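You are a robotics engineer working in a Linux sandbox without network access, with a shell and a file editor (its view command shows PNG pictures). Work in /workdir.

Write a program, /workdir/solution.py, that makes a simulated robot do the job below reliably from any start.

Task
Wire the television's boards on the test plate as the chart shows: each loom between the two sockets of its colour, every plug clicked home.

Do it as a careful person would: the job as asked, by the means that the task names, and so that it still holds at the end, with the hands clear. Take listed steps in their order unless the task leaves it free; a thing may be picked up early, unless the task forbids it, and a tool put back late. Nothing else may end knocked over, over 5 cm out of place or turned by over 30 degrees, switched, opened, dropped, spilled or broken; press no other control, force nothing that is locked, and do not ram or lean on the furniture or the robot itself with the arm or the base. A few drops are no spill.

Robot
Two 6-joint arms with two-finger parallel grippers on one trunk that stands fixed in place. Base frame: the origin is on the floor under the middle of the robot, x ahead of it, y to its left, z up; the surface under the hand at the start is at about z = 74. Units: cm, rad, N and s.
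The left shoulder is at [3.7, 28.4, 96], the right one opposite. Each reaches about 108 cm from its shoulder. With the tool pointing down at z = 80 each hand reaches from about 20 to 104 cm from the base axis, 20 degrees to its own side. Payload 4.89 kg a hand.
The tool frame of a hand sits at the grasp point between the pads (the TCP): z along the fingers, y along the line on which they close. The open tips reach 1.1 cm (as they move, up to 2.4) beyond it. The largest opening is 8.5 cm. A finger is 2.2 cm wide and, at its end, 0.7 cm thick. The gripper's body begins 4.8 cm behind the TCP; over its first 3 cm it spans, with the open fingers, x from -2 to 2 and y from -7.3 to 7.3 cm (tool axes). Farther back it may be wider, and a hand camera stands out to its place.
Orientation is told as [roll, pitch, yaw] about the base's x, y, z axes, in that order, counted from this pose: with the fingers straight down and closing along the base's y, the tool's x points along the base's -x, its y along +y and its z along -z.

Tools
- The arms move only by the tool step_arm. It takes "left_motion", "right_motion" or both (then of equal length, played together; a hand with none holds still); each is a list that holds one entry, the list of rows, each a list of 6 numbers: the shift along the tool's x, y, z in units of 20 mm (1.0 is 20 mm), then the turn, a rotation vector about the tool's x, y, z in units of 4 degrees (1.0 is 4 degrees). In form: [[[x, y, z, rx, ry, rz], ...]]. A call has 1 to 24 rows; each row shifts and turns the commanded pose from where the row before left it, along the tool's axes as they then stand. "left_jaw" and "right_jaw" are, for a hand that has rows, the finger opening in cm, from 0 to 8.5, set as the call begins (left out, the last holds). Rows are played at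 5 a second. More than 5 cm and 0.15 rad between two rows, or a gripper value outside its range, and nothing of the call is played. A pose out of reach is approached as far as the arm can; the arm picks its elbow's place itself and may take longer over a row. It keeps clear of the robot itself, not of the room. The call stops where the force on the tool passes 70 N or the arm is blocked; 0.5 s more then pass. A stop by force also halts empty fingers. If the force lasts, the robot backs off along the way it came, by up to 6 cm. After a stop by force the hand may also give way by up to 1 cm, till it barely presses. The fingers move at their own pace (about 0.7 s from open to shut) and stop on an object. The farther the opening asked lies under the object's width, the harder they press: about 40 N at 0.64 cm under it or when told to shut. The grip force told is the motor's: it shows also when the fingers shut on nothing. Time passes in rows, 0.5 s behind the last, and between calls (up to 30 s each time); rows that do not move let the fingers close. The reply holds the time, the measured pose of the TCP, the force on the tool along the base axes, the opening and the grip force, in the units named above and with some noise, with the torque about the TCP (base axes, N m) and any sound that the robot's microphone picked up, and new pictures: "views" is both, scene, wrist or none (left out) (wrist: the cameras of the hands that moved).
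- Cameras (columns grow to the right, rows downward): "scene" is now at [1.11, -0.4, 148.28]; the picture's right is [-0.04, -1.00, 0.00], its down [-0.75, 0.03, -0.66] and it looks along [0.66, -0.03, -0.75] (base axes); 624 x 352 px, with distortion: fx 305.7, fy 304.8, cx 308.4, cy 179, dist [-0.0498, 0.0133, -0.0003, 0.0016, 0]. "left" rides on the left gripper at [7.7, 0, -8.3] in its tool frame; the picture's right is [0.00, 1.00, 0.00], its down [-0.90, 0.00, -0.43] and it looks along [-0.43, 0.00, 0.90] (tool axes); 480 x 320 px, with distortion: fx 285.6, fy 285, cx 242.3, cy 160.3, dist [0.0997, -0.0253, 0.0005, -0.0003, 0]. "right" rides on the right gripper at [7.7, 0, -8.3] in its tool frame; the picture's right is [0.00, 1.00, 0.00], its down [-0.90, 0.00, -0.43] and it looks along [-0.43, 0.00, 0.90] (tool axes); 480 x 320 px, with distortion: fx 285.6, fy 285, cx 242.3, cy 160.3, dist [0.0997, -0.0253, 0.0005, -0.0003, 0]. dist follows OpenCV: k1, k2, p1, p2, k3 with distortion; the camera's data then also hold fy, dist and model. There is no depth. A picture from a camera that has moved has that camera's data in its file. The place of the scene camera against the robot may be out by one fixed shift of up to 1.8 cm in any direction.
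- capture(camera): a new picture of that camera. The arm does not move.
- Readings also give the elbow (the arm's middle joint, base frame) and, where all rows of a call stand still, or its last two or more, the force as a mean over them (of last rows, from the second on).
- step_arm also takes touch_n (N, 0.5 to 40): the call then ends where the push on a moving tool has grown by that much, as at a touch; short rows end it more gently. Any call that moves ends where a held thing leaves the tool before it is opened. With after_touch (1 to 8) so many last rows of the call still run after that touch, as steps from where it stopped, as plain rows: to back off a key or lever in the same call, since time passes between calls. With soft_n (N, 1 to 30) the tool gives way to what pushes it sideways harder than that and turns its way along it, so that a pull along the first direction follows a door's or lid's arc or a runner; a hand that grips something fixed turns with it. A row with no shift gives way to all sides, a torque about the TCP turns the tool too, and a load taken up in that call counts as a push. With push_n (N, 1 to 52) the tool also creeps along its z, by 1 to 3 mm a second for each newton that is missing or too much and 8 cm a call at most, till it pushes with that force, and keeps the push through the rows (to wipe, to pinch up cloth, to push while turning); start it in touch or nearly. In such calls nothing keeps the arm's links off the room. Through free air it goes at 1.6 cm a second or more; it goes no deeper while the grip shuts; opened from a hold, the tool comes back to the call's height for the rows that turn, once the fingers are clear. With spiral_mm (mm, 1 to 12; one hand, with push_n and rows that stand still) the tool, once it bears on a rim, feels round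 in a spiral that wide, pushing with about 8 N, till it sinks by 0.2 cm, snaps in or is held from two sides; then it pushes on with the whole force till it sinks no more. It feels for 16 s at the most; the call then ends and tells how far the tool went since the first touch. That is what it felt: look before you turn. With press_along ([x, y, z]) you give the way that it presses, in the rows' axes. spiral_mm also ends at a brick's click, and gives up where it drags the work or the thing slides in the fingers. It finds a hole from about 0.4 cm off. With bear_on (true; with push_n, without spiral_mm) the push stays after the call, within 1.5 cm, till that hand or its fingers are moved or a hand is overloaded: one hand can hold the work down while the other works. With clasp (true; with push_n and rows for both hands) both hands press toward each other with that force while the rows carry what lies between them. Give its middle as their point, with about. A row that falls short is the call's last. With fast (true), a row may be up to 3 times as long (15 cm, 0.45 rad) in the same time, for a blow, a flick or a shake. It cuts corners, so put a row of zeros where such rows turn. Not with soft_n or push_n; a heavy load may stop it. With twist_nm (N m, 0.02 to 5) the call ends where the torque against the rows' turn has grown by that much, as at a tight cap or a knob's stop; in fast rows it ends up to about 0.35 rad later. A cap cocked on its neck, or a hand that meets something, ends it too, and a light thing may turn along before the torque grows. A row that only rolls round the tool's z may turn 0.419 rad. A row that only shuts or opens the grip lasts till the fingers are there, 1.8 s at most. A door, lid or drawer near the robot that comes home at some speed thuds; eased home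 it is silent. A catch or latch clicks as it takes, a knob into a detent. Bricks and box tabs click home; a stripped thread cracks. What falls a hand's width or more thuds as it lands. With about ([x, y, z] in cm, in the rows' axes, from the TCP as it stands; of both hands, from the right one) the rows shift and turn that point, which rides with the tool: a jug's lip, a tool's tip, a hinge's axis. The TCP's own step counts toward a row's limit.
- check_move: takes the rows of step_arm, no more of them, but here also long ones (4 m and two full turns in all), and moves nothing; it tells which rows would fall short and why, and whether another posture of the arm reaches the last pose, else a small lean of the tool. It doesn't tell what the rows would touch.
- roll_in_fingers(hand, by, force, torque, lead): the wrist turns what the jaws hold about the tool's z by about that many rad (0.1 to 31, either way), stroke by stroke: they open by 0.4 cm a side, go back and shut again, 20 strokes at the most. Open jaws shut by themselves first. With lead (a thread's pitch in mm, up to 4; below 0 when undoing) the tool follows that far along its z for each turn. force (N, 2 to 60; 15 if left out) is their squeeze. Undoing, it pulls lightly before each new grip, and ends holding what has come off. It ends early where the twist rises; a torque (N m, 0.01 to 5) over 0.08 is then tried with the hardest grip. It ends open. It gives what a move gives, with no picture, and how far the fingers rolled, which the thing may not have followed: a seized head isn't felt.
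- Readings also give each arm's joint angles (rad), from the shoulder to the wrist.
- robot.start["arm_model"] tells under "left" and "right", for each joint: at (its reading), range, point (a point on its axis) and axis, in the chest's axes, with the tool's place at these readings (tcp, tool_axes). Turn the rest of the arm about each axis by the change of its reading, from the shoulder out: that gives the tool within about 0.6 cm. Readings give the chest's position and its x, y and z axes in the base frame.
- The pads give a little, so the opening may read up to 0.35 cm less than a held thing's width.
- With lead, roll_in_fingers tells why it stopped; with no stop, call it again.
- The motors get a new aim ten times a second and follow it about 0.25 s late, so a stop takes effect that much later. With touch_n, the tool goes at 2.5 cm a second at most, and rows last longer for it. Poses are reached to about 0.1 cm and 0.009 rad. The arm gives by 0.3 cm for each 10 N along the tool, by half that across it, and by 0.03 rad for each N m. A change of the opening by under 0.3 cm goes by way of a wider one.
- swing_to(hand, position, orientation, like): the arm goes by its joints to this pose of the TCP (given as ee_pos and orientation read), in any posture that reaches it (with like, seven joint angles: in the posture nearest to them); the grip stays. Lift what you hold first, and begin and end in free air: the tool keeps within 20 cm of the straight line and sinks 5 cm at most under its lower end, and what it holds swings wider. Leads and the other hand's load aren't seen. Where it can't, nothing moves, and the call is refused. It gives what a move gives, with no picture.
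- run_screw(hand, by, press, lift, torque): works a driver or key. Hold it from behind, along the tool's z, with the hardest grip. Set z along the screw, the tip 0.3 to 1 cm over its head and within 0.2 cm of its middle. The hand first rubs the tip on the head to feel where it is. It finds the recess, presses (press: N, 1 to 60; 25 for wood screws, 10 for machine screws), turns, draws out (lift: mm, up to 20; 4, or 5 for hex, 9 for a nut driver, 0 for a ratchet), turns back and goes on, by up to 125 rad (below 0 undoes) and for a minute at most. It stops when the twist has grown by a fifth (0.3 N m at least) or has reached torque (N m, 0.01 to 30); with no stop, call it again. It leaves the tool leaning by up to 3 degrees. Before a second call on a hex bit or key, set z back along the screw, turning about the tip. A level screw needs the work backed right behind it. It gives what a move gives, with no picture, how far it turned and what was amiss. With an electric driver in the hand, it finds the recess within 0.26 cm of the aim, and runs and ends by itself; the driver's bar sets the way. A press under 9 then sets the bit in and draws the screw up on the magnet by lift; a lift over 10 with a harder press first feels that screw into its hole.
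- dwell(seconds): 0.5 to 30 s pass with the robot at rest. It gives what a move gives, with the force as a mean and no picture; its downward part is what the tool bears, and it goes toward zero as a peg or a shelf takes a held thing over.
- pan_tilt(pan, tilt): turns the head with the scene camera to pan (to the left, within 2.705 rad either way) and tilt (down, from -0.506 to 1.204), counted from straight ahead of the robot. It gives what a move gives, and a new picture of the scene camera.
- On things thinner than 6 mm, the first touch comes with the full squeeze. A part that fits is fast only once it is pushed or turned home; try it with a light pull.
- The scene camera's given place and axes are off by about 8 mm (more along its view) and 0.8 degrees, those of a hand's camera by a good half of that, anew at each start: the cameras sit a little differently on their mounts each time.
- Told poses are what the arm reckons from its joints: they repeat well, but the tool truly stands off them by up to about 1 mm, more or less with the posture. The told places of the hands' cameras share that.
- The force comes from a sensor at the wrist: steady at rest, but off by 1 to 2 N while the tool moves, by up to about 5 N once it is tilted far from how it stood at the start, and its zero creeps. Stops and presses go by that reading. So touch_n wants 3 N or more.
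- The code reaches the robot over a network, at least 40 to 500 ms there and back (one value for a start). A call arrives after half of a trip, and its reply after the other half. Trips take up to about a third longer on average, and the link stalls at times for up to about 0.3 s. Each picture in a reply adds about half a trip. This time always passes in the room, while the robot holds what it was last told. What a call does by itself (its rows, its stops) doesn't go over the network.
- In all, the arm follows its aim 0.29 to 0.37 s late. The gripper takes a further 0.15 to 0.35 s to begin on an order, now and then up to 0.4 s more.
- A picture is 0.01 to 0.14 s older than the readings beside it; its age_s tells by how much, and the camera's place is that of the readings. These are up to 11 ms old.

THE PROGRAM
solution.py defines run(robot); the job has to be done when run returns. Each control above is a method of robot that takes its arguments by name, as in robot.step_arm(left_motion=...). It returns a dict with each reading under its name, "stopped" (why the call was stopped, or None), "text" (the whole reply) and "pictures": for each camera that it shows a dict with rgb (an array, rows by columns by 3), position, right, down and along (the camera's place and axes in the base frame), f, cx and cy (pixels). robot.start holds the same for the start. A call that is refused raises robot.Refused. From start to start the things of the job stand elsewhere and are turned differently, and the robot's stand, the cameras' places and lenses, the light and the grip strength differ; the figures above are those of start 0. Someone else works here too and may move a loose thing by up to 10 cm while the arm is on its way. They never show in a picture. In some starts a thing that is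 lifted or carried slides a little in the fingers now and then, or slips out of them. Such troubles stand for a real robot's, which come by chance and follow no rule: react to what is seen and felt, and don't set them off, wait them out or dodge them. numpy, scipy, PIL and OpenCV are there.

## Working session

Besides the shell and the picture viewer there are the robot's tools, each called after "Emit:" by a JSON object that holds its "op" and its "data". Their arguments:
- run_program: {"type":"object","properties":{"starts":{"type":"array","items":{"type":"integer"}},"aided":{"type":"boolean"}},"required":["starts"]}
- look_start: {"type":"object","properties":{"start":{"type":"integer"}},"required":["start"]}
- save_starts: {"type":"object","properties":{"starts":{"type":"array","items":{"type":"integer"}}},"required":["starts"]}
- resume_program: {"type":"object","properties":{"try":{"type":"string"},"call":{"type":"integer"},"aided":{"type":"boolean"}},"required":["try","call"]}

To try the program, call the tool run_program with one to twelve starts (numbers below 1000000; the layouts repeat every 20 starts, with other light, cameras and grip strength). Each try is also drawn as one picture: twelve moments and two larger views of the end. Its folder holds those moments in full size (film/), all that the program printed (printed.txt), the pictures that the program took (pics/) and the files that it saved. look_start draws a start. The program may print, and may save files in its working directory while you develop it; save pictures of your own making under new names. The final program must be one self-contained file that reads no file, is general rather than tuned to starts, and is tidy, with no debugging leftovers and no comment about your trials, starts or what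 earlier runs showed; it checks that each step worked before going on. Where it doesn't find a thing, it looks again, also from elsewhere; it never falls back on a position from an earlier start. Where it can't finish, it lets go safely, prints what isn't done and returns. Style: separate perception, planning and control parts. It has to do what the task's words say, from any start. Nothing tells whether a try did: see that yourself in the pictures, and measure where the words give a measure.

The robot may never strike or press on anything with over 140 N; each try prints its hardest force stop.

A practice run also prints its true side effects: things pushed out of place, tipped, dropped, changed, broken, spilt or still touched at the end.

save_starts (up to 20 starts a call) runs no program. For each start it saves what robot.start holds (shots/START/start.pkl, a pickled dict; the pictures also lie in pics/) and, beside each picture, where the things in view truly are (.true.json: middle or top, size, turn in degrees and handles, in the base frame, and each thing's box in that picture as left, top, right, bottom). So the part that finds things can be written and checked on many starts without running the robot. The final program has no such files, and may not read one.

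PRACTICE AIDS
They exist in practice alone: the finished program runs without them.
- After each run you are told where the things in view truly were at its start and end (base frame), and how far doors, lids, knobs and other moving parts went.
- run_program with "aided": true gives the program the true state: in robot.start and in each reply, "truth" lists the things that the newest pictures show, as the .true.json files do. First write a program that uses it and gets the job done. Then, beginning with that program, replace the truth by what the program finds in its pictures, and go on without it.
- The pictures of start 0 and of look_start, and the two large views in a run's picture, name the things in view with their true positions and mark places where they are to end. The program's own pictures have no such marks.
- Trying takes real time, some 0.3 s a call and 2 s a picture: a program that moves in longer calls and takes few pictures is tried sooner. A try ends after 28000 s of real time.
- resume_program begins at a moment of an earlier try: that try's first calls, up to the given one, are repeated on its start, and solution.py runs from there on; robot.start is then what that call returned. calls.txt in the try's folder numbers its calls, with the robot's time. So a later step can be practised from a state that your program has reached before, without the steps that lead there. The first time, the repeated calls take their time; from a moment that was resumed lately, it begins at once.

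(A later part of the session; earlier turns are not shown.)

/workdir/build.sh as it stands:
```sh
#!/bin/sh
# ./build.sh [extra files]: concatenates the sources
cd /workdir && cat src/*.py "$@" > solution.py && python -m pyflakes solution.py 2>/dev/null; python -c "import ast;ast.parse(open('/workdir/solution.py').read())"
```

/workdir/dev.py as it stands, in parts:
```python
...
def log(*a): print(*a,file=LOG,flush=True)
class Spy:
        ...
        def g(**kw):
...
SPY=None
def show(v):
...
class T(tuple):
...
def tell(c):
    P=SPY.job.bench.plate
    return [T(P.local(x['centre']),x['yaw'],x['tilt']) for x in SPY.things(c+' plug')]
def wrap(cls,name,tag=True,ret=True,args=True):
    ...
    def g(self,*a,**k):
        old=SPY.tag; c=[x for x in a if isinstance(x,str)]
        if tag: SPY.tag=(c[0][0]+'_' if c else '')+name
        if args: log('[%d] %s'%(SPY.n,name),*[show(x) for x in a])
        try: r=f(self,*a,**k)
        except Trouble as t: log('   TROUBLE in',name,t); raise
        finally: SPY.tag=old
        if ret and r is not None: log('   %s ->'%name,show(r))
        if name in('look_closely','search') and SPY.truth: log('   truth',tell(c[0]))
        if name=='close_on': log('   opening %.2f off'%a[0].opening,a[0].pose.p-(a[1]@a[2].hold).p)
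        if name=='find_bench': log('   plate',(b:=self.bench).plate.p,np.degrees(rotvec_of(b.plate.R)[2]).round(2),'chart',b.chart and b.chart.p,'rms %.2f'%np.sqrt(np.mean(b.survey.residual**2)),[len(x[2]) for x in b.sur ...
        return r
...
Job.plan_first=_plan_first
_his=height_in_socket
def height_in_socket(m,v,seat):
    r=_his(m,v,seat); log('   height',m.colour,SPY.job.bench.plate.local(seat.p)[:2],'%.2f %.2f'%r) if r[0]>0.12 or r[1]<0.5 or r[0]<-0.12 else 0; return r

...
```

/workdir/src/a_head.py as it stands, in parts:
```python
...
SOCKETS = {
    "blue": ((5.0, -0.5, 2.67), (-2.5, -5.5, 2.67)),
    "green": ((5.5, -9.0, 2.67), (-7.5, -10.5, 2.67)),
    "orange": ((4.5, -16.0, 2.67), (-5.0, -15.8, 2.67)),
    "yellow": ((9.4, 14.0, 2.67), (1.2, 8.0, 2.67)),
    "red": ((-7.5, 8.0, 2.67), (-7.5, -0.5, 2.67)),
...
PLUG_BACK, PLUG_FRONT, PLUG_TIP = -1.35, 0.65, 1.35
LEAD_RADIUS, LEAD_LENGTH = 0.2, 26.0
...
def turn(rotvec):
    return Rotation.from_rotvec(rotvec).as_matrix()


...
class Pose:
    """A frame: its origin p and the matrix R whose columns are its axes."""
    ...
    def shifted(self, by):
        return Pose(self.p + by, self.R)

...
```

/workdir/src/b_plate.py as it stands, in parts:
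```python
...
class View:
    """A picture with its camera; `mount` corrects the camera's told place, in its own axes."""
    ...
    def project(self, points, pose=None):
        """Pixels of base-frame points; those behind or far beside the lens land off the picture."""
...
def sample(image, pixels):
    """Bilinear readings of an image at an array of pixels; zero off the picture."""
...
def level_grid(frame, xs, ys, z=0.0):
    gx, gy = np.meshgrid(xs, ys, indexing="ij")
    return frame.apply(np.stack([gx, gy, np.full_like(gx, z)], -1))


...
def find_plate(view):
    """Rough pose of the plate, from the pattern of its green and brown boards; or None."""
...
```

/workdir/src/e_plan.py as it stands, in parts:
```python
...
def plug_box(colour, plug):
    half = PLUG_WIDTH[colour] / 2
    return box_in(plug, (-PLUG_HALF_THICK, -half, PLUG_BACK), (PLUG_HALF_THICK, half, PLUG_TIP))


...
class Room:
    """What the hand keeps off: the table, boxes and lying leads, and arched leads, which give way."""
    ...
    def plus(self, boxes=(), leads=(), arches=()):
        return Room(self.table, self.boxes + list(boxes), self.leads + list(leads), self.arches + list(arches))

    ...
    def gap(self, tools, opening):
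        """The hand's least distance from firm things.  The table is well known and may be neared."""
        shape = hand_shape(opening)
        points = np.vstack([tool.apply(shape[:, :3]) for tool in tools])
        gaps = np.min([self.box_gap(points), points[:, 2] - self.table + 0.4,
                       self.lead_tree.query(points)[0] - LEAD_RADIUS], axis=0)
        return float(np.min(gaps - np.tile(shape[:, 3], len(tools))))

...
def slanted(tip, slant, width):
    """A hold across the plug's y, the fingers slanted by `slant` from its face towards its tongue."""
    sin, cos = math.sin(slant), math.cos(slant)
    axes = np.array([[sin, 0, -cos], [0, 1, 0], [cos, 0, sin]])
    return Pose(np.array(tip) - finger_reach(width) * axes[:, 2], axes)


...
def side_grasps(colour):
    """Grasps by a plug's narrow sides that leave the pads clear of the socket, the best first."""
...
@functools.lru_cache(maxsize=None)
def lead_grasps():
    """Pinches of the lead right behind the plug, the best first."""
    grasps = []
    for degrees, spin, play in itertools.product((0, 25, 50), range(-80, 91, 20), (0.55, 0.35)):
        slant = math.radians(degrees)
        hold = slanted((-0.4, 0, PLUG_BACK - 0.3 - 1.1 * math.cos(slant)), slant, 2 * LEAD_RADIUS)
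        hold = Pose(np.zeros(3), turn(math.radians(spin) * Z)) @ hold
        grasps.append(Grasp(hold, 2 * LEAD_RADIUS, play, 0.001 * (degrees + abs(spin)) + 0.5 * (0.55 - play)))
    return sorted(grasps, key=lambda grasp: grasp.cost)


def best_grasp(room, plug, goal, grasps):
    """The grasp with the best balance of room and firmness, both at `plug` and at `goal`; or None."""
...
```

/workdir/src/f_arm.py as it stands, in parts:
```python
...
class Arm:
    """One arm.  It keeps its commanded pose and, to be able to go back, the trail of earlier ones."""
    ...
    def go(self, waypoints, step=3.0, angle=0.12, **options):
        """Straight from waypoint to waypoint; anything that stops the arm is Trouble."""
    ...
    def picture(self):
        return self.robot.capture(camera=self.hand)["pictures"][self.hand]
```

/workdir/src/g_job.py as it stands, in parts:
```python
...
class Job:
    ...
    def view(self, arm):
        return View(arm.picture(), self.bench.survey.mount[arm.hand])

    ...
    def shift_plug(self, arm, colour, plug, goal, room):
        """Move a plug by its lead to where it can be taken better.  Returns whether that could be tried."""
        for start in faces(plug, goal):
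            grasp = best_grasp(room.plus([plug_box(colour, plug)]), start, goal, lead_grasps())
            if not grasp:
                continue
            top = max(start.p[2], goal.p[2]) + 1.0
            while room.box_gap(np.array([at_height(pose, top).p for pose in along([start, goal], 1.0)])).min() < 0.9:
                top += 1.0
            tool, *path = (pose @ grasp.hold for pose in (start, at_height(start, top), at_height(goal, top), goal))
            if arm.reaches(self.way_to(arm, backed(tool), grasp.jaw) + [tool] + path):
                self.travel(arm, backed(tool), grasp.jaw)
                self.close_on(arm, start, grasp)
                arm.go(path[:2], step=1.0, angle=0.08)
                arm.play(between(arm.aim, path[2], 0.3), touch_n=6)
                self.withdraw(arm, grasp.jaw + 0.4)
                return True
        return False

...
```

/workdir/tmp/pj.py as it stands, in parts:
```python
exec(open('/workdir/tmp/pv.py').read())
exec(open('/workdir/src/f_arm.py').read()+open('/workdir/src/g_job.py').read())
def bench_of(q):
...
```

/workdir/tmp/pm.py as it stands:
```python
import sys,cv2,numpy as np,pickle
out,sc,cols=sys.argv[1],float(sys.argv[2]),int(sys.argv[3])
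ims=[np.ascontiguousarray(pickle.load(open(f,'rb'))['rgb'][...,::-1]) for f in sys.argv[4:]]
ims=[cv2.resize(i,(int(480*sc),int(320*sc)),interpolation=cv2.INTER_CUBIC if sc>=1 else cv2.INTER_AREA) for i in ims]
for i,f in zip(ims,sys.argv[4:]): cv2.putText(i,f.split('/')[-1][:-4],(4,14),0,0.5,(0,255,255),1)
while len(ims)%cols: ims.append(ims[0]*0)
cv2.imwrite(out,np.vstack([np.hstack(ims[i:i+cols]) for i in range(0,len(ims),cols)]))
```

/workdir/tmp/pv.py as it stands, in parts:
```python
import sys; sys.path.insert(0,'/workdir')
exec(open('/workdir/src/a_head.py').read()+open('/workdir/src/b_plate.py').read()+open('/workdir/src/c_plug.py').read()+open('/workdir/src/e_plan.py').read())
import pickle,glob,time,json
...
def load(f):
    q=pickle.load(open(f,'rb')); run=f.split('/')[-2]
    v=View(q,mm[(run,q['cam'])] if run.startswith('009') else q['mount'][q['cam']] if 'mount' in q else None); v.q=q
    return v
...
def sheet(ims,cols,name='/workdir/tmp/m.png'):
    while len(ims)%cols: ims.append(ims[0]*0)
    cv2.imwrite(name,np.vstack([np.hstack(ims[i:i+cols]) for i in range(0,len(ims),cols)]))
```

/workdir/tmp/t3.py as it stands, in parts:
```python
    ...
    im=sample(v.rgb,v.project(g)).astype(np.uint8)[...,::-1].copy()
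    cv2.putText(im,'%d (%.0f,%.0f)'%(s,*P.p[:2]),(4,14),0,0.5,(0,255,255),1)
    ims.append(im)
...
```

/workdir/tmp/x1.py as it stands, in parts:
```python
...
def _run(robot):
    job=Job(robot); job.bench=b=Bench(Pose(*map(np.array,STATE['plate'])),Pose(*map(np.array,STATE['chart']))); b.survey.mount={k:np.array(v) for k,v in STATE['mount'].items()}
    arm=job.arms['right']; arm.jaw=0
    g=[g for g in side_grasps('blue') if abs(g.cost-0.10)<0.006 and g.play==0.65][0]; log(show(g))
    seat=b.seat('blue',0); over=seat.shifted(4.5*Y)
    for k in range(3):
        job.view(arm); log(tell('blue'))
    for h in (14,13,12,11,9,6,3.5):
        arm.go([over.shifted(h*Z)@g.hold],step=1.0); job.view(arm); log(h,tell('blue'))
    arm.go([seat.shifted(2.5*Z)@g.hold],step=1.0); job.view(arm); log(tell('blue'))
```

View /workdir/tmp/m.png

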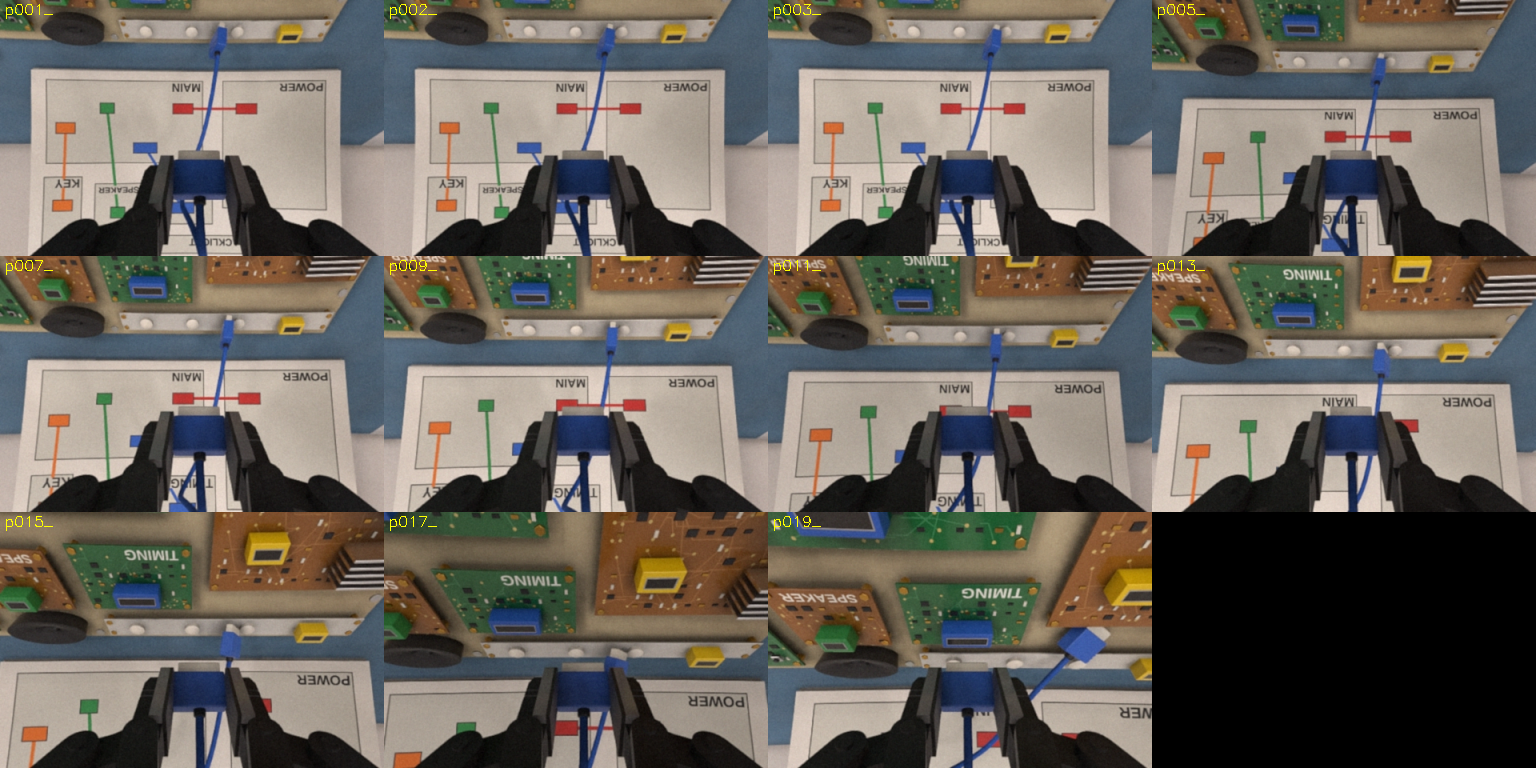

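```bash
cd /workdir; python3 tmp/pm.py tmp/m.png 1.4 2 runs/021_start18/p022_look_over.pkl runs/021_start18/p034_look_over.pkl runs/021_start18/p038_b_first_plug.pkl runs/021_start18/p083_look_over.pkl
```

```text
(no output)
```

View /workdir/tmp/m.png

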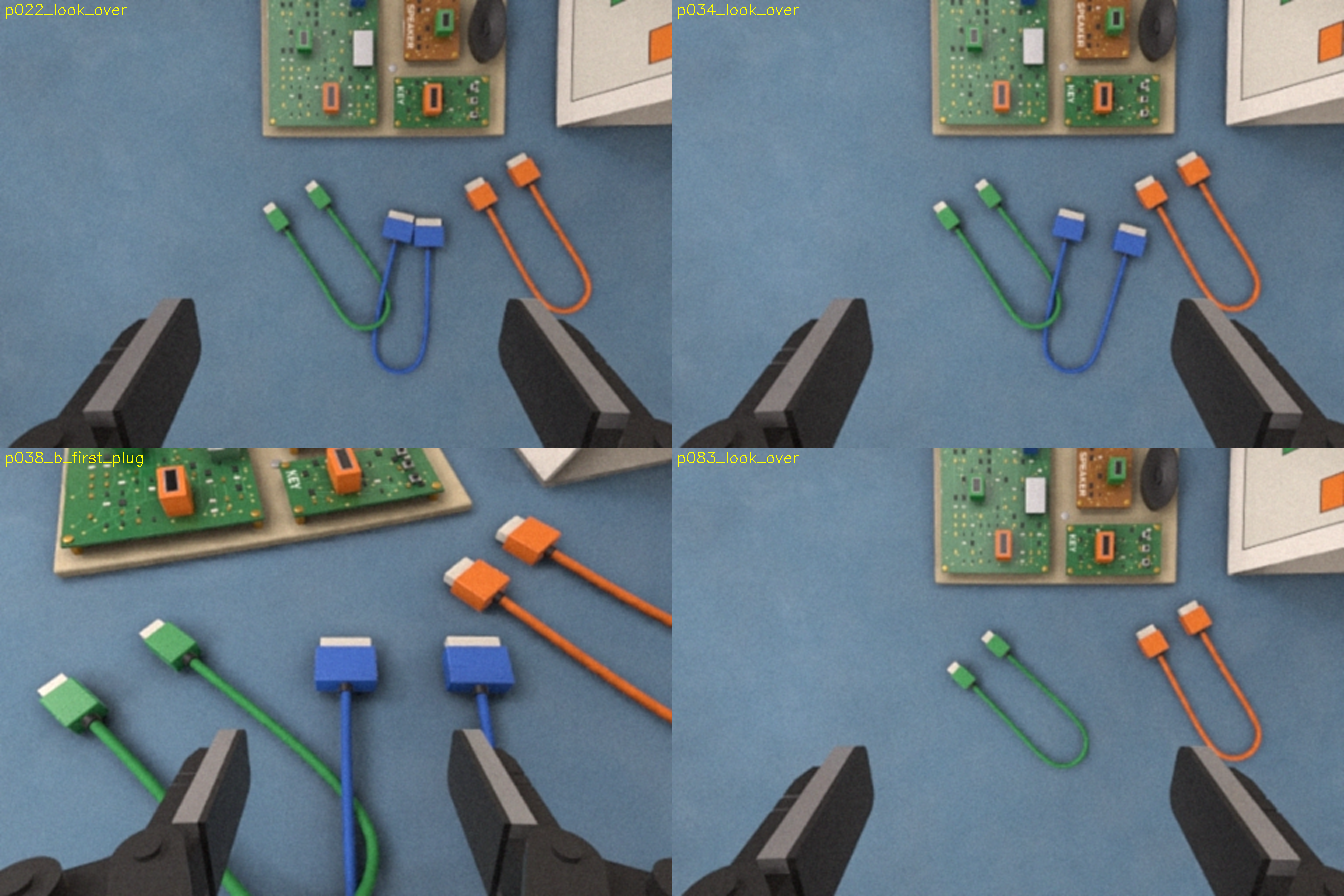

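```bash
cd /workdir; python3 - <<'E'
s=open('tmp/x1.py').read()
s=s[:s.index("    g=[g for g")]+'''    g=[g for g in side_grasps('blue') if abs(g.cost-0.10)<0.006 and g.play==0.65 and abs(g.hold.R[2,2]-0.819)<0.01][0]; log(show(g))
    seat=b.seat('blue',0); over=seat.shifted(4.5*Y+22*Z)
    def at(roll,pitch): return Pose(over.p,turn(-np.radians(roll)*X)@turn(np.radians(pitch)*Y)@over.R)
    for roll,pitch in ((0,0),(15,0),(30,0),(45,0),(60,0),(30,0),(30,-8),(30,8),(30,0),(15,0),(15,-8),(15,8),(15,0),(0,0),(0,-8),(0,8)):
        arm.go([at(roll,pitch)@g.hold],step=1.0,angle=0.08,rest=8); job.view(arm); log(roll,pitch,tell('blue'))
'''
open('tmp/x2.py','w').write(s)
E
./build.sh dev.py tmp/x2.py
```

```text
(no output)
```

Emit:
{"op": "resume_program", "data": {"try": "021_start18", "call": 46, "aided": true}}

```text
start 18: the program ran to its end; ended at 174 s after 32 calls; force stops 0; side effects: blue loom a is still touched; picture: runs/023_start18/film.png
truly, at the start (base frame, cm): red loom middle [57.3, 38.0, 74.3]; red plug middle [53.5, 30.3, 74.5], turned 65.0 degrees; red plug middle [57.2, 29.8, 74.5], turned -58.0 degrees; yellow loom middle [67.6, 36.1, 74.3]; yellow plug middle [69.6, 28.2, 74.5], turned -79.0 degrees; yellow plug middle [74.0, 29.7, 74.5], turned 129.0 degrees; blue loom middle [70.5, -32.4, 74.4]; blue plug middle [70.1, -23.9, 74.6], turned 76.0 degrees; blue plug middle [73.0, -24.5, 74.5], turned 76.0 degrees; green loom middle [64.8, -28.6, 74.5]; green plug middle [58.0, -22.9, 74.5], turned 54.0 degrees; green plug middle [62.1, -20.8, 74.5], turned 34.0 degrees; orange loom middle [84.1, -26.7, 74.3]; orange plug middle [78.0, -20.7, 74.5], turned 41.0 degrees; orange plug middle [81.9, -18.4, 74.5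], turned -86.0 degrees
truly, at the end (base frame, cm): red loom middle [57.3, 38.0, 74.3]; red plug middle [53.5, 30.3, 74.5], turned 65.0 degrees; red plug middle [57.2, 29.8, 74.5], turned -58.0 degrees; yellow loom middle [67.6, 36.1, 74.3]; yellow plug middle [69.6, 28.2, 74.5], turned -79.0 degrees; yellow plug middle [74.0, 29.7, 74.5], turned 129.0 degrees; blue loom middle [79.2, 8.5, 95.7]; blue plug middle [73.3, 8.0, 99.3], turned -180.0 degrees; blue plug middle [77.6, 11.5, 83.2], turned 74.0 degrees; green loom middle [66.9, -28.3, 74.3]; green plug middle [59.3, -24.1, 74.5], turned -42.0 degrees; green plug middle [62.7, -21.0, 74.5], turned 93.0 degrees; orange loom middle [84.1, -26.7, 74.3]; orange plug middle [78.0, -20.7, 74.5], turned 41.0 degrees; orange plug middle [81.9, -18.4, 74.5], turned -86.0 degrees; wiring chart middle [94.7, 6.8, 87.3], turned -90.0 degrees
```

```bash
cd /workdir; cat runs/023_start18/log.txt; python3 tmp/pm.py tmp/m.png 0.8 4 $(ls runs/023_start18/p*.pkl | sed -n '1p;3p;4p;5p;6p;7p;8p;14p')
```

```text
G(slant55 at[0.40 0 0.04] play0.65 c0.10)
0 0 [[4.99 3.95 25.35] y180 t5, [9.50 6.94 9.15] y72 t14]
15 0 [[4.89 3.95 25.35] y-179 t16, [9.01 7.74 9.05] y81 t14]
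30 0 [[4.99 4.05 25.45] y-178 t30, [8.61 8.34 8.45] y87 t14]
45 0 [[4.99 4.05 25.45] y-177 t45, [8.61 8.34 8.45] y87 t14]
60 0 [[4.89 4.05 25.35] y-176 t60, [7.91 8.75 6.55] y95 t15]
30 0 [[4.99 4.05 25.35] y-178 t30, [8.31 8.64 8.45] y88 t15]
30 -8 [[4.99 4.05 25.35] y-174 t32, [8.31 8.64 8.45] y88 t15]
30 8 [[4.99 4.05 25.35] y178 t30, [8.71 8.44 7.95] y80 t16]
30 0 [[4.89 4.05 25.35] y-178 t30, [8.71 8.44 7.95] y80 t16]
15 0 [[4.89 4.05 25.35] y-179 t16, [8.81 8.14 8.95] y81 t15]
15 -8 [[4.89 4.05 25.35] y-177 t19, [8.81 8.14 8.95] y81 t15]
15 8 [[4.99 4.05 25.35] y179 t15, [8.81 8.14 8.95] y81 t15]
15 0 [[4.89 4.05 25.45] y-179 t16, [8.81 8.14 8.95] y81 t15]
0 0 [[4.99 3.95 25.35] y180 t5, [9.20 7.54 9.25] y74 t16]
0 -8 [[4.89 3.95 25.35] y180 t13, [9.20 7.54 9.25] y74 t16]
0 8 [[4.89 4.05 25.35] y-180 t3, [9.20 7.54 9.25] y74 t16]
real time 79 s
```

View /workdir/tmp/m.png

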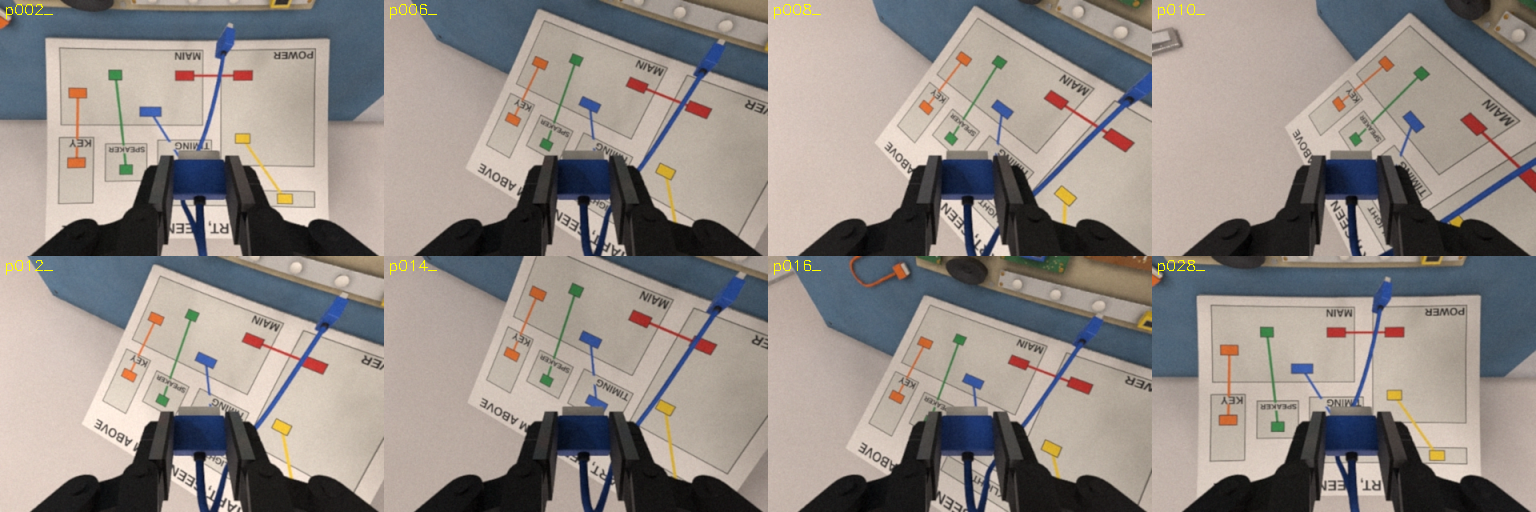

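```bash
cd /workdir; sed -n 1,60p tmp/t12.py; ls shots | head -30 | tr '\n' ' '
```

```text
exec(open('/workdir/tmp/pv.py').read())
LAY=pickle.load(open('tmp/lay.pkl','rb'))
ims=[]
for s in range(20):
    st=pickle.load(open(f'shots/{s}/start.pkl','rb'))
    v=View(st['pictures']['scene']); P=find_plate(v); C=find_chart(v,P)
    im=np.ascontiguousarray(v.rgb.astype(np.uint8)[...,::-1])
    if C is not None:
        t=[np.sin(CHART_LEAN)*CHART_LENGTH,np.cos(CHART_LEAN)*CHART_LENGTH]
        u=v.project((P@C).apply([[0,21,0],[0,-21,0],[t[0],-21,t[1]],[t[0],21,t[1]]]))
        cv2.polylines(im,[u.round().astype(np.int32)],True,(255,0,255))
    ims.append(cv2.getRectSubPix(im,(260,170),tuple(map(float,v.project(P.apply([16,0,6]))))))
    L=LAY[s]; room0=Room(74,fixed_boxes(P,C)); done=[]; out=[]
    poses={c:[Pose(p,plug_axes(L[c][1],Z)) for p in L[c][0]] for c in SOCKETS if c in L}
    for c in SOCKETS:
        if c not in poses: out.append(c[0]+'?'); done.append(c); continue
        oth=[d for d in poses if d!=c and d not in done]
        room=room0.plus([plug_box(d,p) for d in oth for p in poses[d]]+[plug_box(d,seat_pose(P,d,k)) for d in done for k in (0,1)],
             [lead_between(*poses[d])-0.3*Z for d in oth],[lead_between(seat_pose(P,d,0),seat_pose(P,d,1),6*np.sign(STANDS[d][0][1])*Y) for d in done])
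        st_=STANDS[c][0]; me,tw=lead_plug(poses[c],st_); seat=seat_pose(P,c,0)
        t0=time.time(); g=best_grasp(room.plus([plug_box(c,tw)]),me,seat,side_grasps(c))
        r=c[0]+'(%3.0f,%3.0f)'%tuple(P.local(me.p)[:2])
        if g is None: r+=' NOGRASP'
        else:
            T=along([p@g.hold for p in stand_up(me)])
            r+=' c%.2f g%4.1f a%4.1f'%(g.cost,room.gap(T,g.width),min(9.9,room.arch_gap(T,g.width)))
        sp=stand_pose(P,c,st_); g2=best_grasp(room,sp,seat_pose(P,c,1),side_grasps(c))
        r+=' s%s'%('--' if g2 is None else '%.2f'%g2.cost)
        if plan_pick(room,c,me,tw,seat) is None:
            f=next(lying_places(room,P,c,me,tw,st_,seat),None)
            r+=' MOVE %s %.1fs'%(f and (f[0].p-me.p)[:2].round(0),time.time()-t0)
        out.append(r); done.append(c)
    print(s,' | '.join(out))
sheet(ims,5)
for d in SOCKETS: print(d,lead_between(seat_pose(P,d,0),seat_pose(P,d,1),6*Y)[:,2].max()-74,end=' ')
0 1 10 11 12 13 14 15 16 17 18 19 2 3 4 5 6 7 8 9 
```

```bash
cd /workdir; cat > tmp/t21.py <<'E'
exec(open('/workdir/tmp/pv.py').read())
ims=[]
for s in range(20):
    st=pickle.load(open(f'shots/{s}/start.pkl','rb'))
    v=View(st['pictures']['scene']); P=find_plate(v)
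    g=level_grid(P,np.arange(32,-34,-0.25),np.arange(48,-48,-0.25),0.3)
    im=np.ascontiguousarray(sample(v.rgb,v.project(g)).clip(0,255).astype(np.uint8)[...,::-1])
    cv2.putText(im,'%d (%.0f,%.0f)'%(s,*P.p[:2]),(2,14),0,0.5,(0,255,255),1)
    ims.append(im)
sheet(ims,4)
E
python3 tmp/t21.py
```

```text
(no output)
```

View /workdir/tmp/m.png

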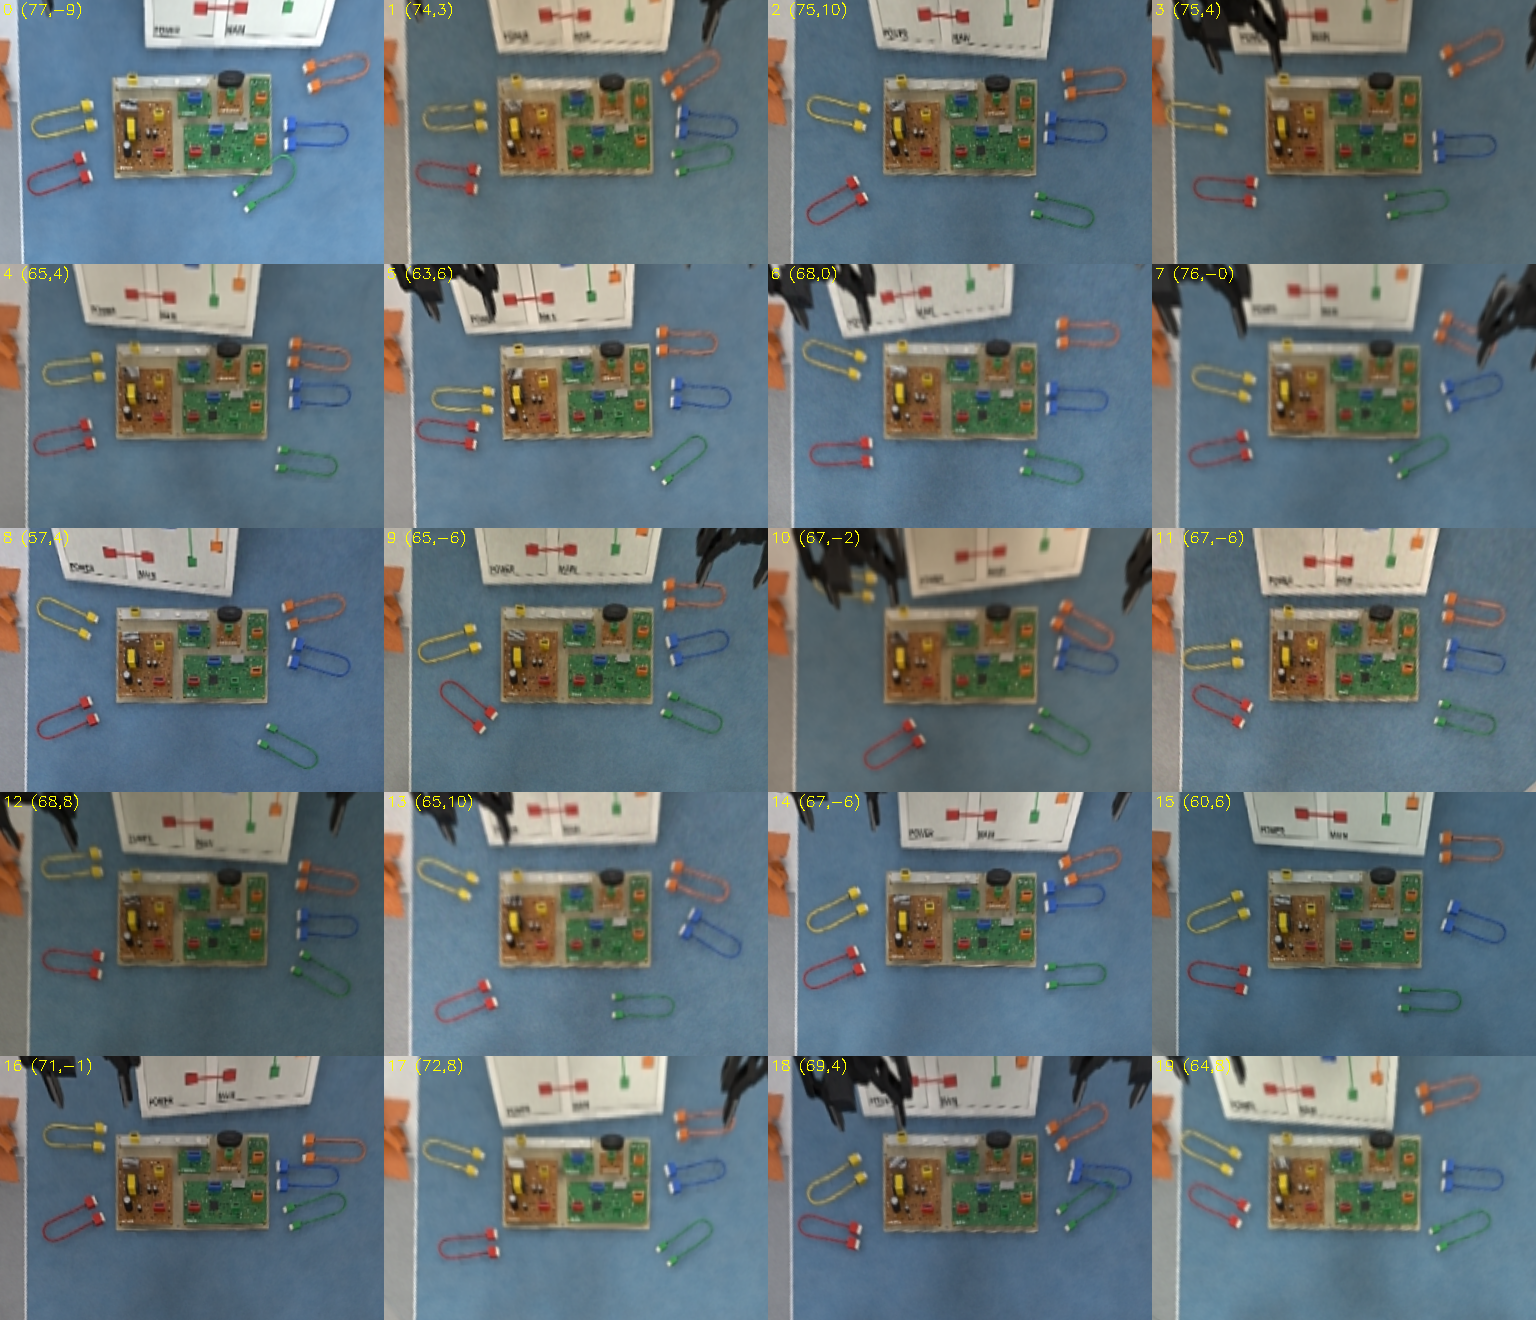

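```bash
cd /workdir; python3 - <<'E'
import re
p='src/e_plan.py'; s=open(p).read()
s=s.replace('''def lead_grasps():
    """Pinches of the lead right behind the plug, the best first."""
    grasps = []
    for degrees, spin, play in itertools.product((0, 25, 50), range(-80, 91, 20), (0.55, 0.35)):
        slant = math.radians(degrees)
        hold = slanted((-0.4, 0, PLUG_BACK - 0.3 - 1.1 * math.cos(slant)), slant, 2 * LEAD_RADIUS)
''','''def lead_grasps():
    """Pinches of the lead right behind the plug, the best first."""
    grasps = []
    for degrees, spin, play in itertools.product((0, 25, 50), range(-80, 81, 20), (0.55, 0.35)):
        slant = math.radians(degrees)
        hold = slanted((-0.4, 0, PLUG_BACK - 0.3 - 1.1 * math.cos(slant)), slant, 2 * LEAD_RADIUS)
''')
open(p,'w').write(s)
p='src/g_job.py'; s=open(p).read()
s=s.replace("grasp = best_grasp(room.plus([plug_box(colour, plug)]), start, goal, lead_grasps())","grasp = best_grasp(room, start, goal, lead_grasps())")
open(p,'w').write(s)
p='dev.py'; s=open(p).read()
s=s.replace("        if name=='close_on'","        if name=='plug_in' and SPY.truth: log('   truth',tell(c[0]))\n        if name=='close_on'")
s=s.replace("_his=height_in_socket","""_go=Arm.go
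def _go2(self,waypoints,**k):
    if SPY.tag.endswith('first_plug') and k=={'step':1.0} and len(waypoints)==3:
        c=[c for c in SOCKETS if c[0]==SPY.tag[0]][0]; old=SPY.tag; SPY.tag=c[0]+'_hang'
        _go(self,[waypoints[0].shifted(3*Z)],step=1.0,rest=3); self.picture(); SPY.tag=old; t=tell(c)
        if len(t)==2: t.sort(key=lambda x:-x[0][2]); log('   hang',t[1][0]-t[0][0],t)
    return _go(self,waypoints,**k)
Arm.go=_go2
_his=height_in_socket""")
s=s.replace("if r[0]>0.12 or r[1]<0.5 or r[0]<-0.12 else 0","if r[0]>0.2 else 0")
open(p,'w').write(s)
E
cat > tmp/t22.py <<'E'
exec(open('/workdir/tmp/pv.py').read())
room=Room(-99,[plug_box('blue',Pose(np.zeros(3),np.eye(3)))])
for g in lead_grasps(): print(round(g.cost,2),np.round(g.hold.R[:,2],2),round(room.gap([g.hold],g.jaw),2),round(room.gap([g.hold],g.width),2))
E
python3 tmp/t22.py | awk 'NR%3==1'; ./build.sh dev.py
```

```text
0.0 [-1.  0.  0.] 0.3 0.3
0.03 [-0.91  0.    0.42] 0.29 0.3
0.04 [-0.85  0.31  0.42] 0.29 0.3
0.06 [-0.5   0.87  0.  ] 0.3 0.3
0.07 [-0.69 -0.58  0.42] 0.29 0.3
0.08 [-0.17  0.98  0.  ] 0.3 0.3
0.09 [-0.45 -0.78  0.42] 0.32 0.3
0.1 [-1.  0.  0.] 0.3 0.3
0.11 [-0.32  0.56  0.77] 0.28 0.3
0.12 [-0.94 -0.34  0.  ] 0.3 0.3
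0.13 [-0.11 -0.63  0.77] 0.32 0.3
0.15 [-0.85  0.31  0.42] 0.29 0.3
0.16 [-0.5   0.87  0.  ] 0.3 0.3
0.17 [-0.69 -0.58  0.42] 0.29 0.3
0.18 [-0.17  0.98  0.  ] 0.3 0.3
0.19 [-0.45 -0.78  0.42] 0.29 0.3
0.21 [-0.16  0.89  0.42] 0.29 0.3
0.21 [-0.32 -0.56  0.77] 0.28 0.3
```

Emit:
{"op": "run_program", "data": {"starts": [1,2,3,4,5,6], "aided": true}}

```text
start 1: the program ran to its end; ended at 640 s after 272 calls; force stops 0; side effects: none; picture: runs/024_start1/film.png
truly, at the start (base frame, cm): red loom middle [61.8, 37.7, 74.3]; red plug middle [58.2, 29.9, 74.5], turned -85.0 degrees; red plug middle [62.8, 29.2, 74.5], turned -148.0 degrees; yellow loom middle [75.7, 35.4, 74.3]; yellow plug middle [73.7, 27.1, 74.5], turned 60.0 degrees; yellow plug middle [78.2, 27.2, 74.5], turned 108.0 degrees; blue loom middle [73.8, -30.8, 74.3]; blue plug middle [72.2, -22.4, 74.5], turned 79.0 degrees; blue plug middle [76.8, -22.7, 74.5], turned 97.0 degrees; green loom middle [66.1, -29.6, 74.3]; green plug middle [62.1, -22.1, 74.5], turned -59.0 degrees; green plug middle [66.6, -21.0, 74.5], turned -91.0 degrees; orange loom middle [87.9, -27.1, 74.3]; orange plug middle [81.5, -21.4, 74.5], turned 45.0 degrees; orange plug middle [85.3, -18.9, 74.5], turned -82.0 degrees
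truly, at the end (base frame, cm): red loom middle [66.3, 7.3, 85.4]; red plug middle [66.0, 12.0, 77.2], turned -179.0 degrees; red plug middle [66.0, 3.5, 77.2], turned -179.0 degrees; yellow loom middle [78.2, 16.6, 84.5]; yellow plug middle [74.7, 12.0, 77.2], turned 179.0 degrees; yellow plug middle [82.9, 18.0, 77.3], turned -179.0 degrees; blue loom middle [74.1, 2.9, 84.6]; blue plug middle [78.5, 3.5, 77.3], turned 180.0 degrees; blue plug middle [71.0, -1.5, 77.3], turned -180.0 degrees; green loom middle [75.2, -11.9, 80.7]; green plug middle [67.0, -8.8, 76.4], turned -137.0 degrees; green plug middle [78.9, -5.2, 77.5], turned 179.0 degrees; orange loom middle [73.7, -13.5, 84.9]; orange plug middle [68.5, -11.8, 77.2], turned -180.0 degrees; orange plug middle [78.0, -12.0, 77.2], turned -179.0 degrees
not done: [('green', 1)]

start 2: the program ran to its end; ended at 568 s after 240 calls; force stops 0; side effects: none; picture: runs/024_start2/film.png
truly, at the start (base frame, cm): red loom middle [53.5, 41.5, 74.3]; red plug middle [55.5, 33.1, 74.5], turned -47.0 degrees; red plug middle [59.5, 35.4, 74.5], turned -109.0 degrees; yellow loom middle [77.6, 41.1, 74.3]; yellow plug middle [73.3, 33.7, 74.5], turned 44.0 degrees; yellow plug middle [77.8, 32.6, 74.5], turned 92.0 degrees; blue loom middle [72.9, -21.6, 74.3]; blue plug middle [71.1, -13.2, 74.5], turned 80.0 degrees; blue plug middle [75.7, -13.4, 74.5], turned 99.0 degrees; green loom middle [52.3, -18.6, 74.3]; green plug middle [51.9, -10.0, 74.5], turned -85.0 degrees; green plug middle [56.4, -11.1, 74.5], turned -117.0 degrees; orange loom middle [85.2, -26.0, 74.3]; orange plug middle [81.7, -18.1, 74.5], turned 20.0 degrees; orange plug middle [86.3, -17.5, 74.5],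 turned -107.0 degrees
truly, at the end (base frame, cm): red loom middle [66.2, 12.2, 85.4]; red plug middle [66.0, 17.0, 77.3], turned -180.0 degrees; red plug middle [66.0, 8.5, 77.3], turned -180.0 degrees; yellow loom middle [78.2, 21.6, 84.6]; yellow plug middle [74.7, 17.0, 77.3], turned -179.0 degrees; yellow plug middle [82.9, 23.0, 77.2], turned -179.0 degrees; blue loom middle [74.4, 8.0, 84.5]; blue plug middle [78.5, 8.5, 77.3], turned 180.0 degrees; blue plug middle [71.1, 3.5, 77.3], turned 180.0 degrees; green loom middle [71.9, -6.9, 80.7]; green plug middle [61.0, -6.0, 74.8], turned 172.0 degrees; green plug middle [78.8, -0.2, 77.5], turned 179.0 degrees; orange loom middle [73.6, -8.7, 84.8]; orange plug middle [68.5, -6.8, 77.3], turned 180.0 degrees; orange plug middle [78.0, -7.0, 77.2], turned 180.0 degrees
not done: [('green', 1)]

start 3: the program ran to its end; ended at 738 s after 340 calls; force stops 0; side effects: none; picture: runs/024_start3/film.png
truly, at the start (base frame, cm): red loom middle [58.5, 35.0, 74.3]; red plug middle [55.3, 27.0, 74.5], turned -82.0 degrees; red plug middle [59.8, 26.5, 74.5], turned -145.0 degrees; yellow loom middle [76.2, 41.4, 74.3]; yellow plug middle [72.5, 33.7, 74.5], turned 48.0 degrees; yellow plug middle [77.0, 32.9, 74.5], turned 96.0 degrees; blue loom middle [68.7, -27.5, 74.3]; blue plug middle [66.0, -19.4, 74.5], turned 86.0 degrees; blue plug middle [70.6, -19.1, 74.5], turned 105.0 degrees; green loom middle [55.1, -15.6, 74.3]; green plug middle [51.7, -7.8, 74.5], turned -63.0 degrees; green plug middle [56.3, -7.1, 74.5], turned -95.0 degrees; orange loom middle [92.4, -29.6, 74.3]; orange plug middle [86.7, -23.2, 74.5], turned 37.0 degrees; orange plug middle [90.8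, -21.2, 74.5], turned -90.0 degrees
truly, at the end (base frame, cm): red loom middle [66.4, 7.3, 85.4]; red plug middle [66.0, 12.0, 77.3], turned -179.0 degrees; red plug middle [66.0, 3.5, 77.2], turned -179.0 degrees; yellow loom middle [78.4, 16.6, 84.6]; yellow plug middle [74.7, 12.0, 77.3], turned 179.0 degrees; yellow plug middle [82.9, 18.0, 77.2], turned -180.0 degrees; blue loom middle [74.6, 3.4, 84.5]; blue plug middle [78.5, 3.5, 77.2], turned 180.0 degrees; blue plug middle [71.1, -1.4, 77.4], turned 180.0 degrees; green loom middle [71.1, -7.3, 76.0]; green plug middle [60.7, -1.9, 74.9], turned 17.0 degrees; green plug middle [69.5, -17.1, 74.6], turned 90.0 degrees; orange loom middle [73.6, -13.5, 84.9]; orange plug middle [68.5, -11.8, 77.3], turned -179.0 degrees; orange plug middle [78.0, -12.0, 77.3], turned 180.0 degrees
orange: the fingers shut to 0.0 cm on a width of 2.1 cm
not done: [('green', 0), ('green', 1)]

start 4: the program ran to its end; ended at 604 s after 288 calls; force stops 0; side effects: none; picture: runs/024_start4/film.png
truly, at the start (base frame, cm): red loom middle [50.8, 38.1, 74.3]; red plug middle [50.4, 29.5, 74.5], turned -63.0 degrees; red plug middle [54.9, 30.5, 74.5], turned -126.0 degrees; yellow loom middle [68.3, 35.6, 74.3]; yellow plug middle [67.2, 27.1, 74.5], turned 66.0 degrees; yellow plug middle [71.7, 27.7, 74.5], turned 114.0 degrees; blue loom middle [63.1, -30.2, 74.3]; blue plug middle [60.8, -21.9, 74.5], turned 83.0 degrees; blue plug middle [65.4, -22.0, 74.5], turned 102.0 degrees; green loom middle [45.6, -27.0, 74.3]; green plug middle [44.3, -18.5, 74.5], turned -79.0 degrees; green plug middle [48.9, -19.1, 74.5], turned -111.0 degrees; orange loom middle [72.3, -29.9, 74.3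]; orange plug middle [71.0, -21.4, 74.5], turned 5.0 degrees; orange plug middle [75.6, -22.0, 74.5], turned -122.0 degrees; wiring chart middle [88.7, 9.1, 87.3], turned -94.0 degrees
truly, at the end (base frame, cm): red loom middle [56.2, 7.3, 85.4]; red plug middle [56.0, 12.0, 77.2], turned -180.0 degrees; red plug middle [56.0, 3.5, 77.3], turned -179.0 degrees; yellow loom middle [68.1, 16.5, 84.6]; yellow plug middle [64.7, 12.0, 77.2], turned 179.0 degrees; yellow plug middle [72.8, 18.0, 77.3], turned -180.0 degrees; blue loom middle [64.1, 1.5, 84.3]; blue plug middle [68.5, 3.5, 77.3], turned 179.0 degrees; blue plug middle [61.0, -1.5, 77.3], turned -179.0 degrees; green loom middle [62.5, -10.3, 79.5]; green plug middle [51.1, -8.6, 75.3], turned -111.0 degrees; green plug middle [68.8, -5.1, 77.5], turned 179.0 degrees; orange loom middle [63.5, -13.6, 84.8]; orange plug middle [58.5, -11.8, 77.2], turned 179.0 degrees; orange plug middle [68.0, -12.0, 77.3], turned 180.0 degrees; screen cloth middle [75.9, 57.8, 75.3], its own corners [[64.1, 47.4, 74.1], [85.2, 47.4, 74.1], [86.9, 67.1, 74.4], [65.1, 67.6, 74.2]], 43% lying open
blue: the plug has slipped out of the fingers
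blue: the second plug cannot be taken
not done: [('green', 1)]

start 5: the program ran to its end; ended at 528 s after 240 calls; force stops 0; side effects: none; picture: runs/024_start5/film.png
truly, at the start (base frame, cm): red loom middle [54.1, 38.7, 74.3]; red plug middle [50.5, 30.9, 74.5], turned -85.0 degrees; red plug middle [55.0, 30.2, 74.5], turned -148.0 degrees; yellow loom middle [62.1, 34.5, 74.3]; yellow plug middle [59.1, 26.5, 74.5], turned 53.0 degrees; yellow plug middle [63.7, 26.1, 74.5], turned 101.0 degrees; blue loom middle [61.9, -29.6, 74.3]; blue plug middle [60.3, -21.2, 74.5], turned 79.0 degrees; blue plug middle [64.9, -21.5, 74.5], turned 97.0 degrees; green loom middle [47.3, -23.6, 74.3]; green plug middle [40.5, -18.4, 74.5], turned -35.0 degrees; green plug middle [44.1, -15.6, 74.5], turned -66.0 degrees; orange loom middle [75.7, -26.3, 74.3]; orange plug middle [73.6, -18.0, 74.5], turned 9.0 degrees; orange plug middle [78.2, -18.1, 74.5], turned -118.0 degrees; wiring chart middle [89.0, 10.8, 87.3], turned -88.0 degrees
truly, at the end (base frame, cm): red loom middle [56.2, 7.3, 85.4]; red plug middle [56.0, 12.0, 77.2], turned -180.0 degrees; red plug middle [56.0, 3.5, 77.3], turned -179.0 degrees; yellow loom middle [68.2, 16.6, 84.5]; yellow plug middle [64.7, 12.0, 77.3], turned 180.0 degrees; yellow plug middle [72.9, 18.0, 77.2], turned 180.0 degrees; blue loom middle [64.3, 2.9, 84.5]; blue plug middle [68.5, 3.5, 77.2], turned 179.0 degrees; blue plug middle [61.0, -1.5, 77.2], turned -179.0 degrees; green loom middle [64.6, -10.7, 82.2]; green plug middle [56.3, -8.7, 76.4], turned -171.0 degrees; green plug middle [68.8, -5.0, 77.4], turned 180.0 degrees; orange loom middle [63.5, -13.7, 84.8]; orange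 plug middle [58.5, -11.8, 77.2], turned -179.0 degrees; orange plug middle [68.0, -12.0, 77.3], turned 179.0 degrees; screen cloth middle [75.9, 57.8, 75.3], its own corners [[64.1, 47.4, 74.1], [85.2, 47.4, 74.1], [86.9, 67.1, 74.4], [65.1, 67.6, 74.2]], 43% lying open
not done: [('green', 1)]

start 6: the program ran to its end; ended at 636 s after 304 calls; force stops 0; side effects: none; picture: runs/024_start6/film.png
truly, at the start (base frame, cm): red loom middle [53.0, 30.4, 74.3]; red plug middle [51.0, 22.0, 74.5], turned -74.0 degrees; red plug middle [55.6, 22.2, 74.5], turned -136.0 degrees; yellow loom middle [77.3, 32.1, 74.3]; yellow plug middle [72.4, 25.0, 74.5], turned 39.0 degrees; yellow plug middle [76.8, 23.5, 74.5], turned 87.0 degrees; blue loom middle [66.6, -31.9, 74.3]; blue plug middle [64.4, -23.6, 74.5], turned 82.0 degrees; blue plug middle [69.0, -23.6, 74.5], turned 101.0 degrees; green loom middle [49.0, -25.6, 74.3]; green plug middle [48.6, -17.0, 74.5], turned -85.0 degrees; green plug middle [53.1, -18.0, 74.5], turned -117.0 degrees; orange loom middle [83.0, -34.5, 74.3]; orange plug middle [80.5, -26.3, 74.5], turned 12.0 degrees; orange plug middle [85.2, -26.2, 74.5], turned -115.0 degrees
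truly, at the end (base frame, cm): red loom middle [61.3, 2.3, 85.4]; red plug middle [61.0, 7.0, 77.2], turned -179.0 degrees; red plug middle [61.0, -1.5, 77.2], turned -179.0 degrees; yellow loom middle [73.1, 11.4, 84.6]; yellow plug middle [69.7, 7.0, 77.3], turned -179.0 degrees; yellow plug middle [77.9, 13.0, 77.3], turned -180.0 degrees; blue loom middle [69.3, -2.0, 84.5]; blue plug middle [73.5, -1.5, 77.2], turned 180.0 degrees; blue plug middle [66.0, -6.5, 77.2], turned 180.0 degrees; green loom middle [67.3, -15.1, 79.6]; green plug middle [56.1, -12.8, 75.2], turned -124.0 degrees; green plug middle [73.9, -10.1, 77.5], turned 179.0 degrees; orange loom middle [68.5, -18.7, 84.8]; orange plug middle [63.5, -16.8, 77.3], turned 179.0 degrees; orange plug middle [73.0, -17.0, 77.2], turned 180.0 degrees; screen cloth middle [80.9, 52.8, 75.3], its own corners [[69.1, 42.4, 74.1], [90.2, 42.4, 74.1], [91.9, 62.1, 74.4], [70.1, 62.6, 74.2]], 43% lying open
blue: the plug does not click home
not done: [('green', 1)]
```

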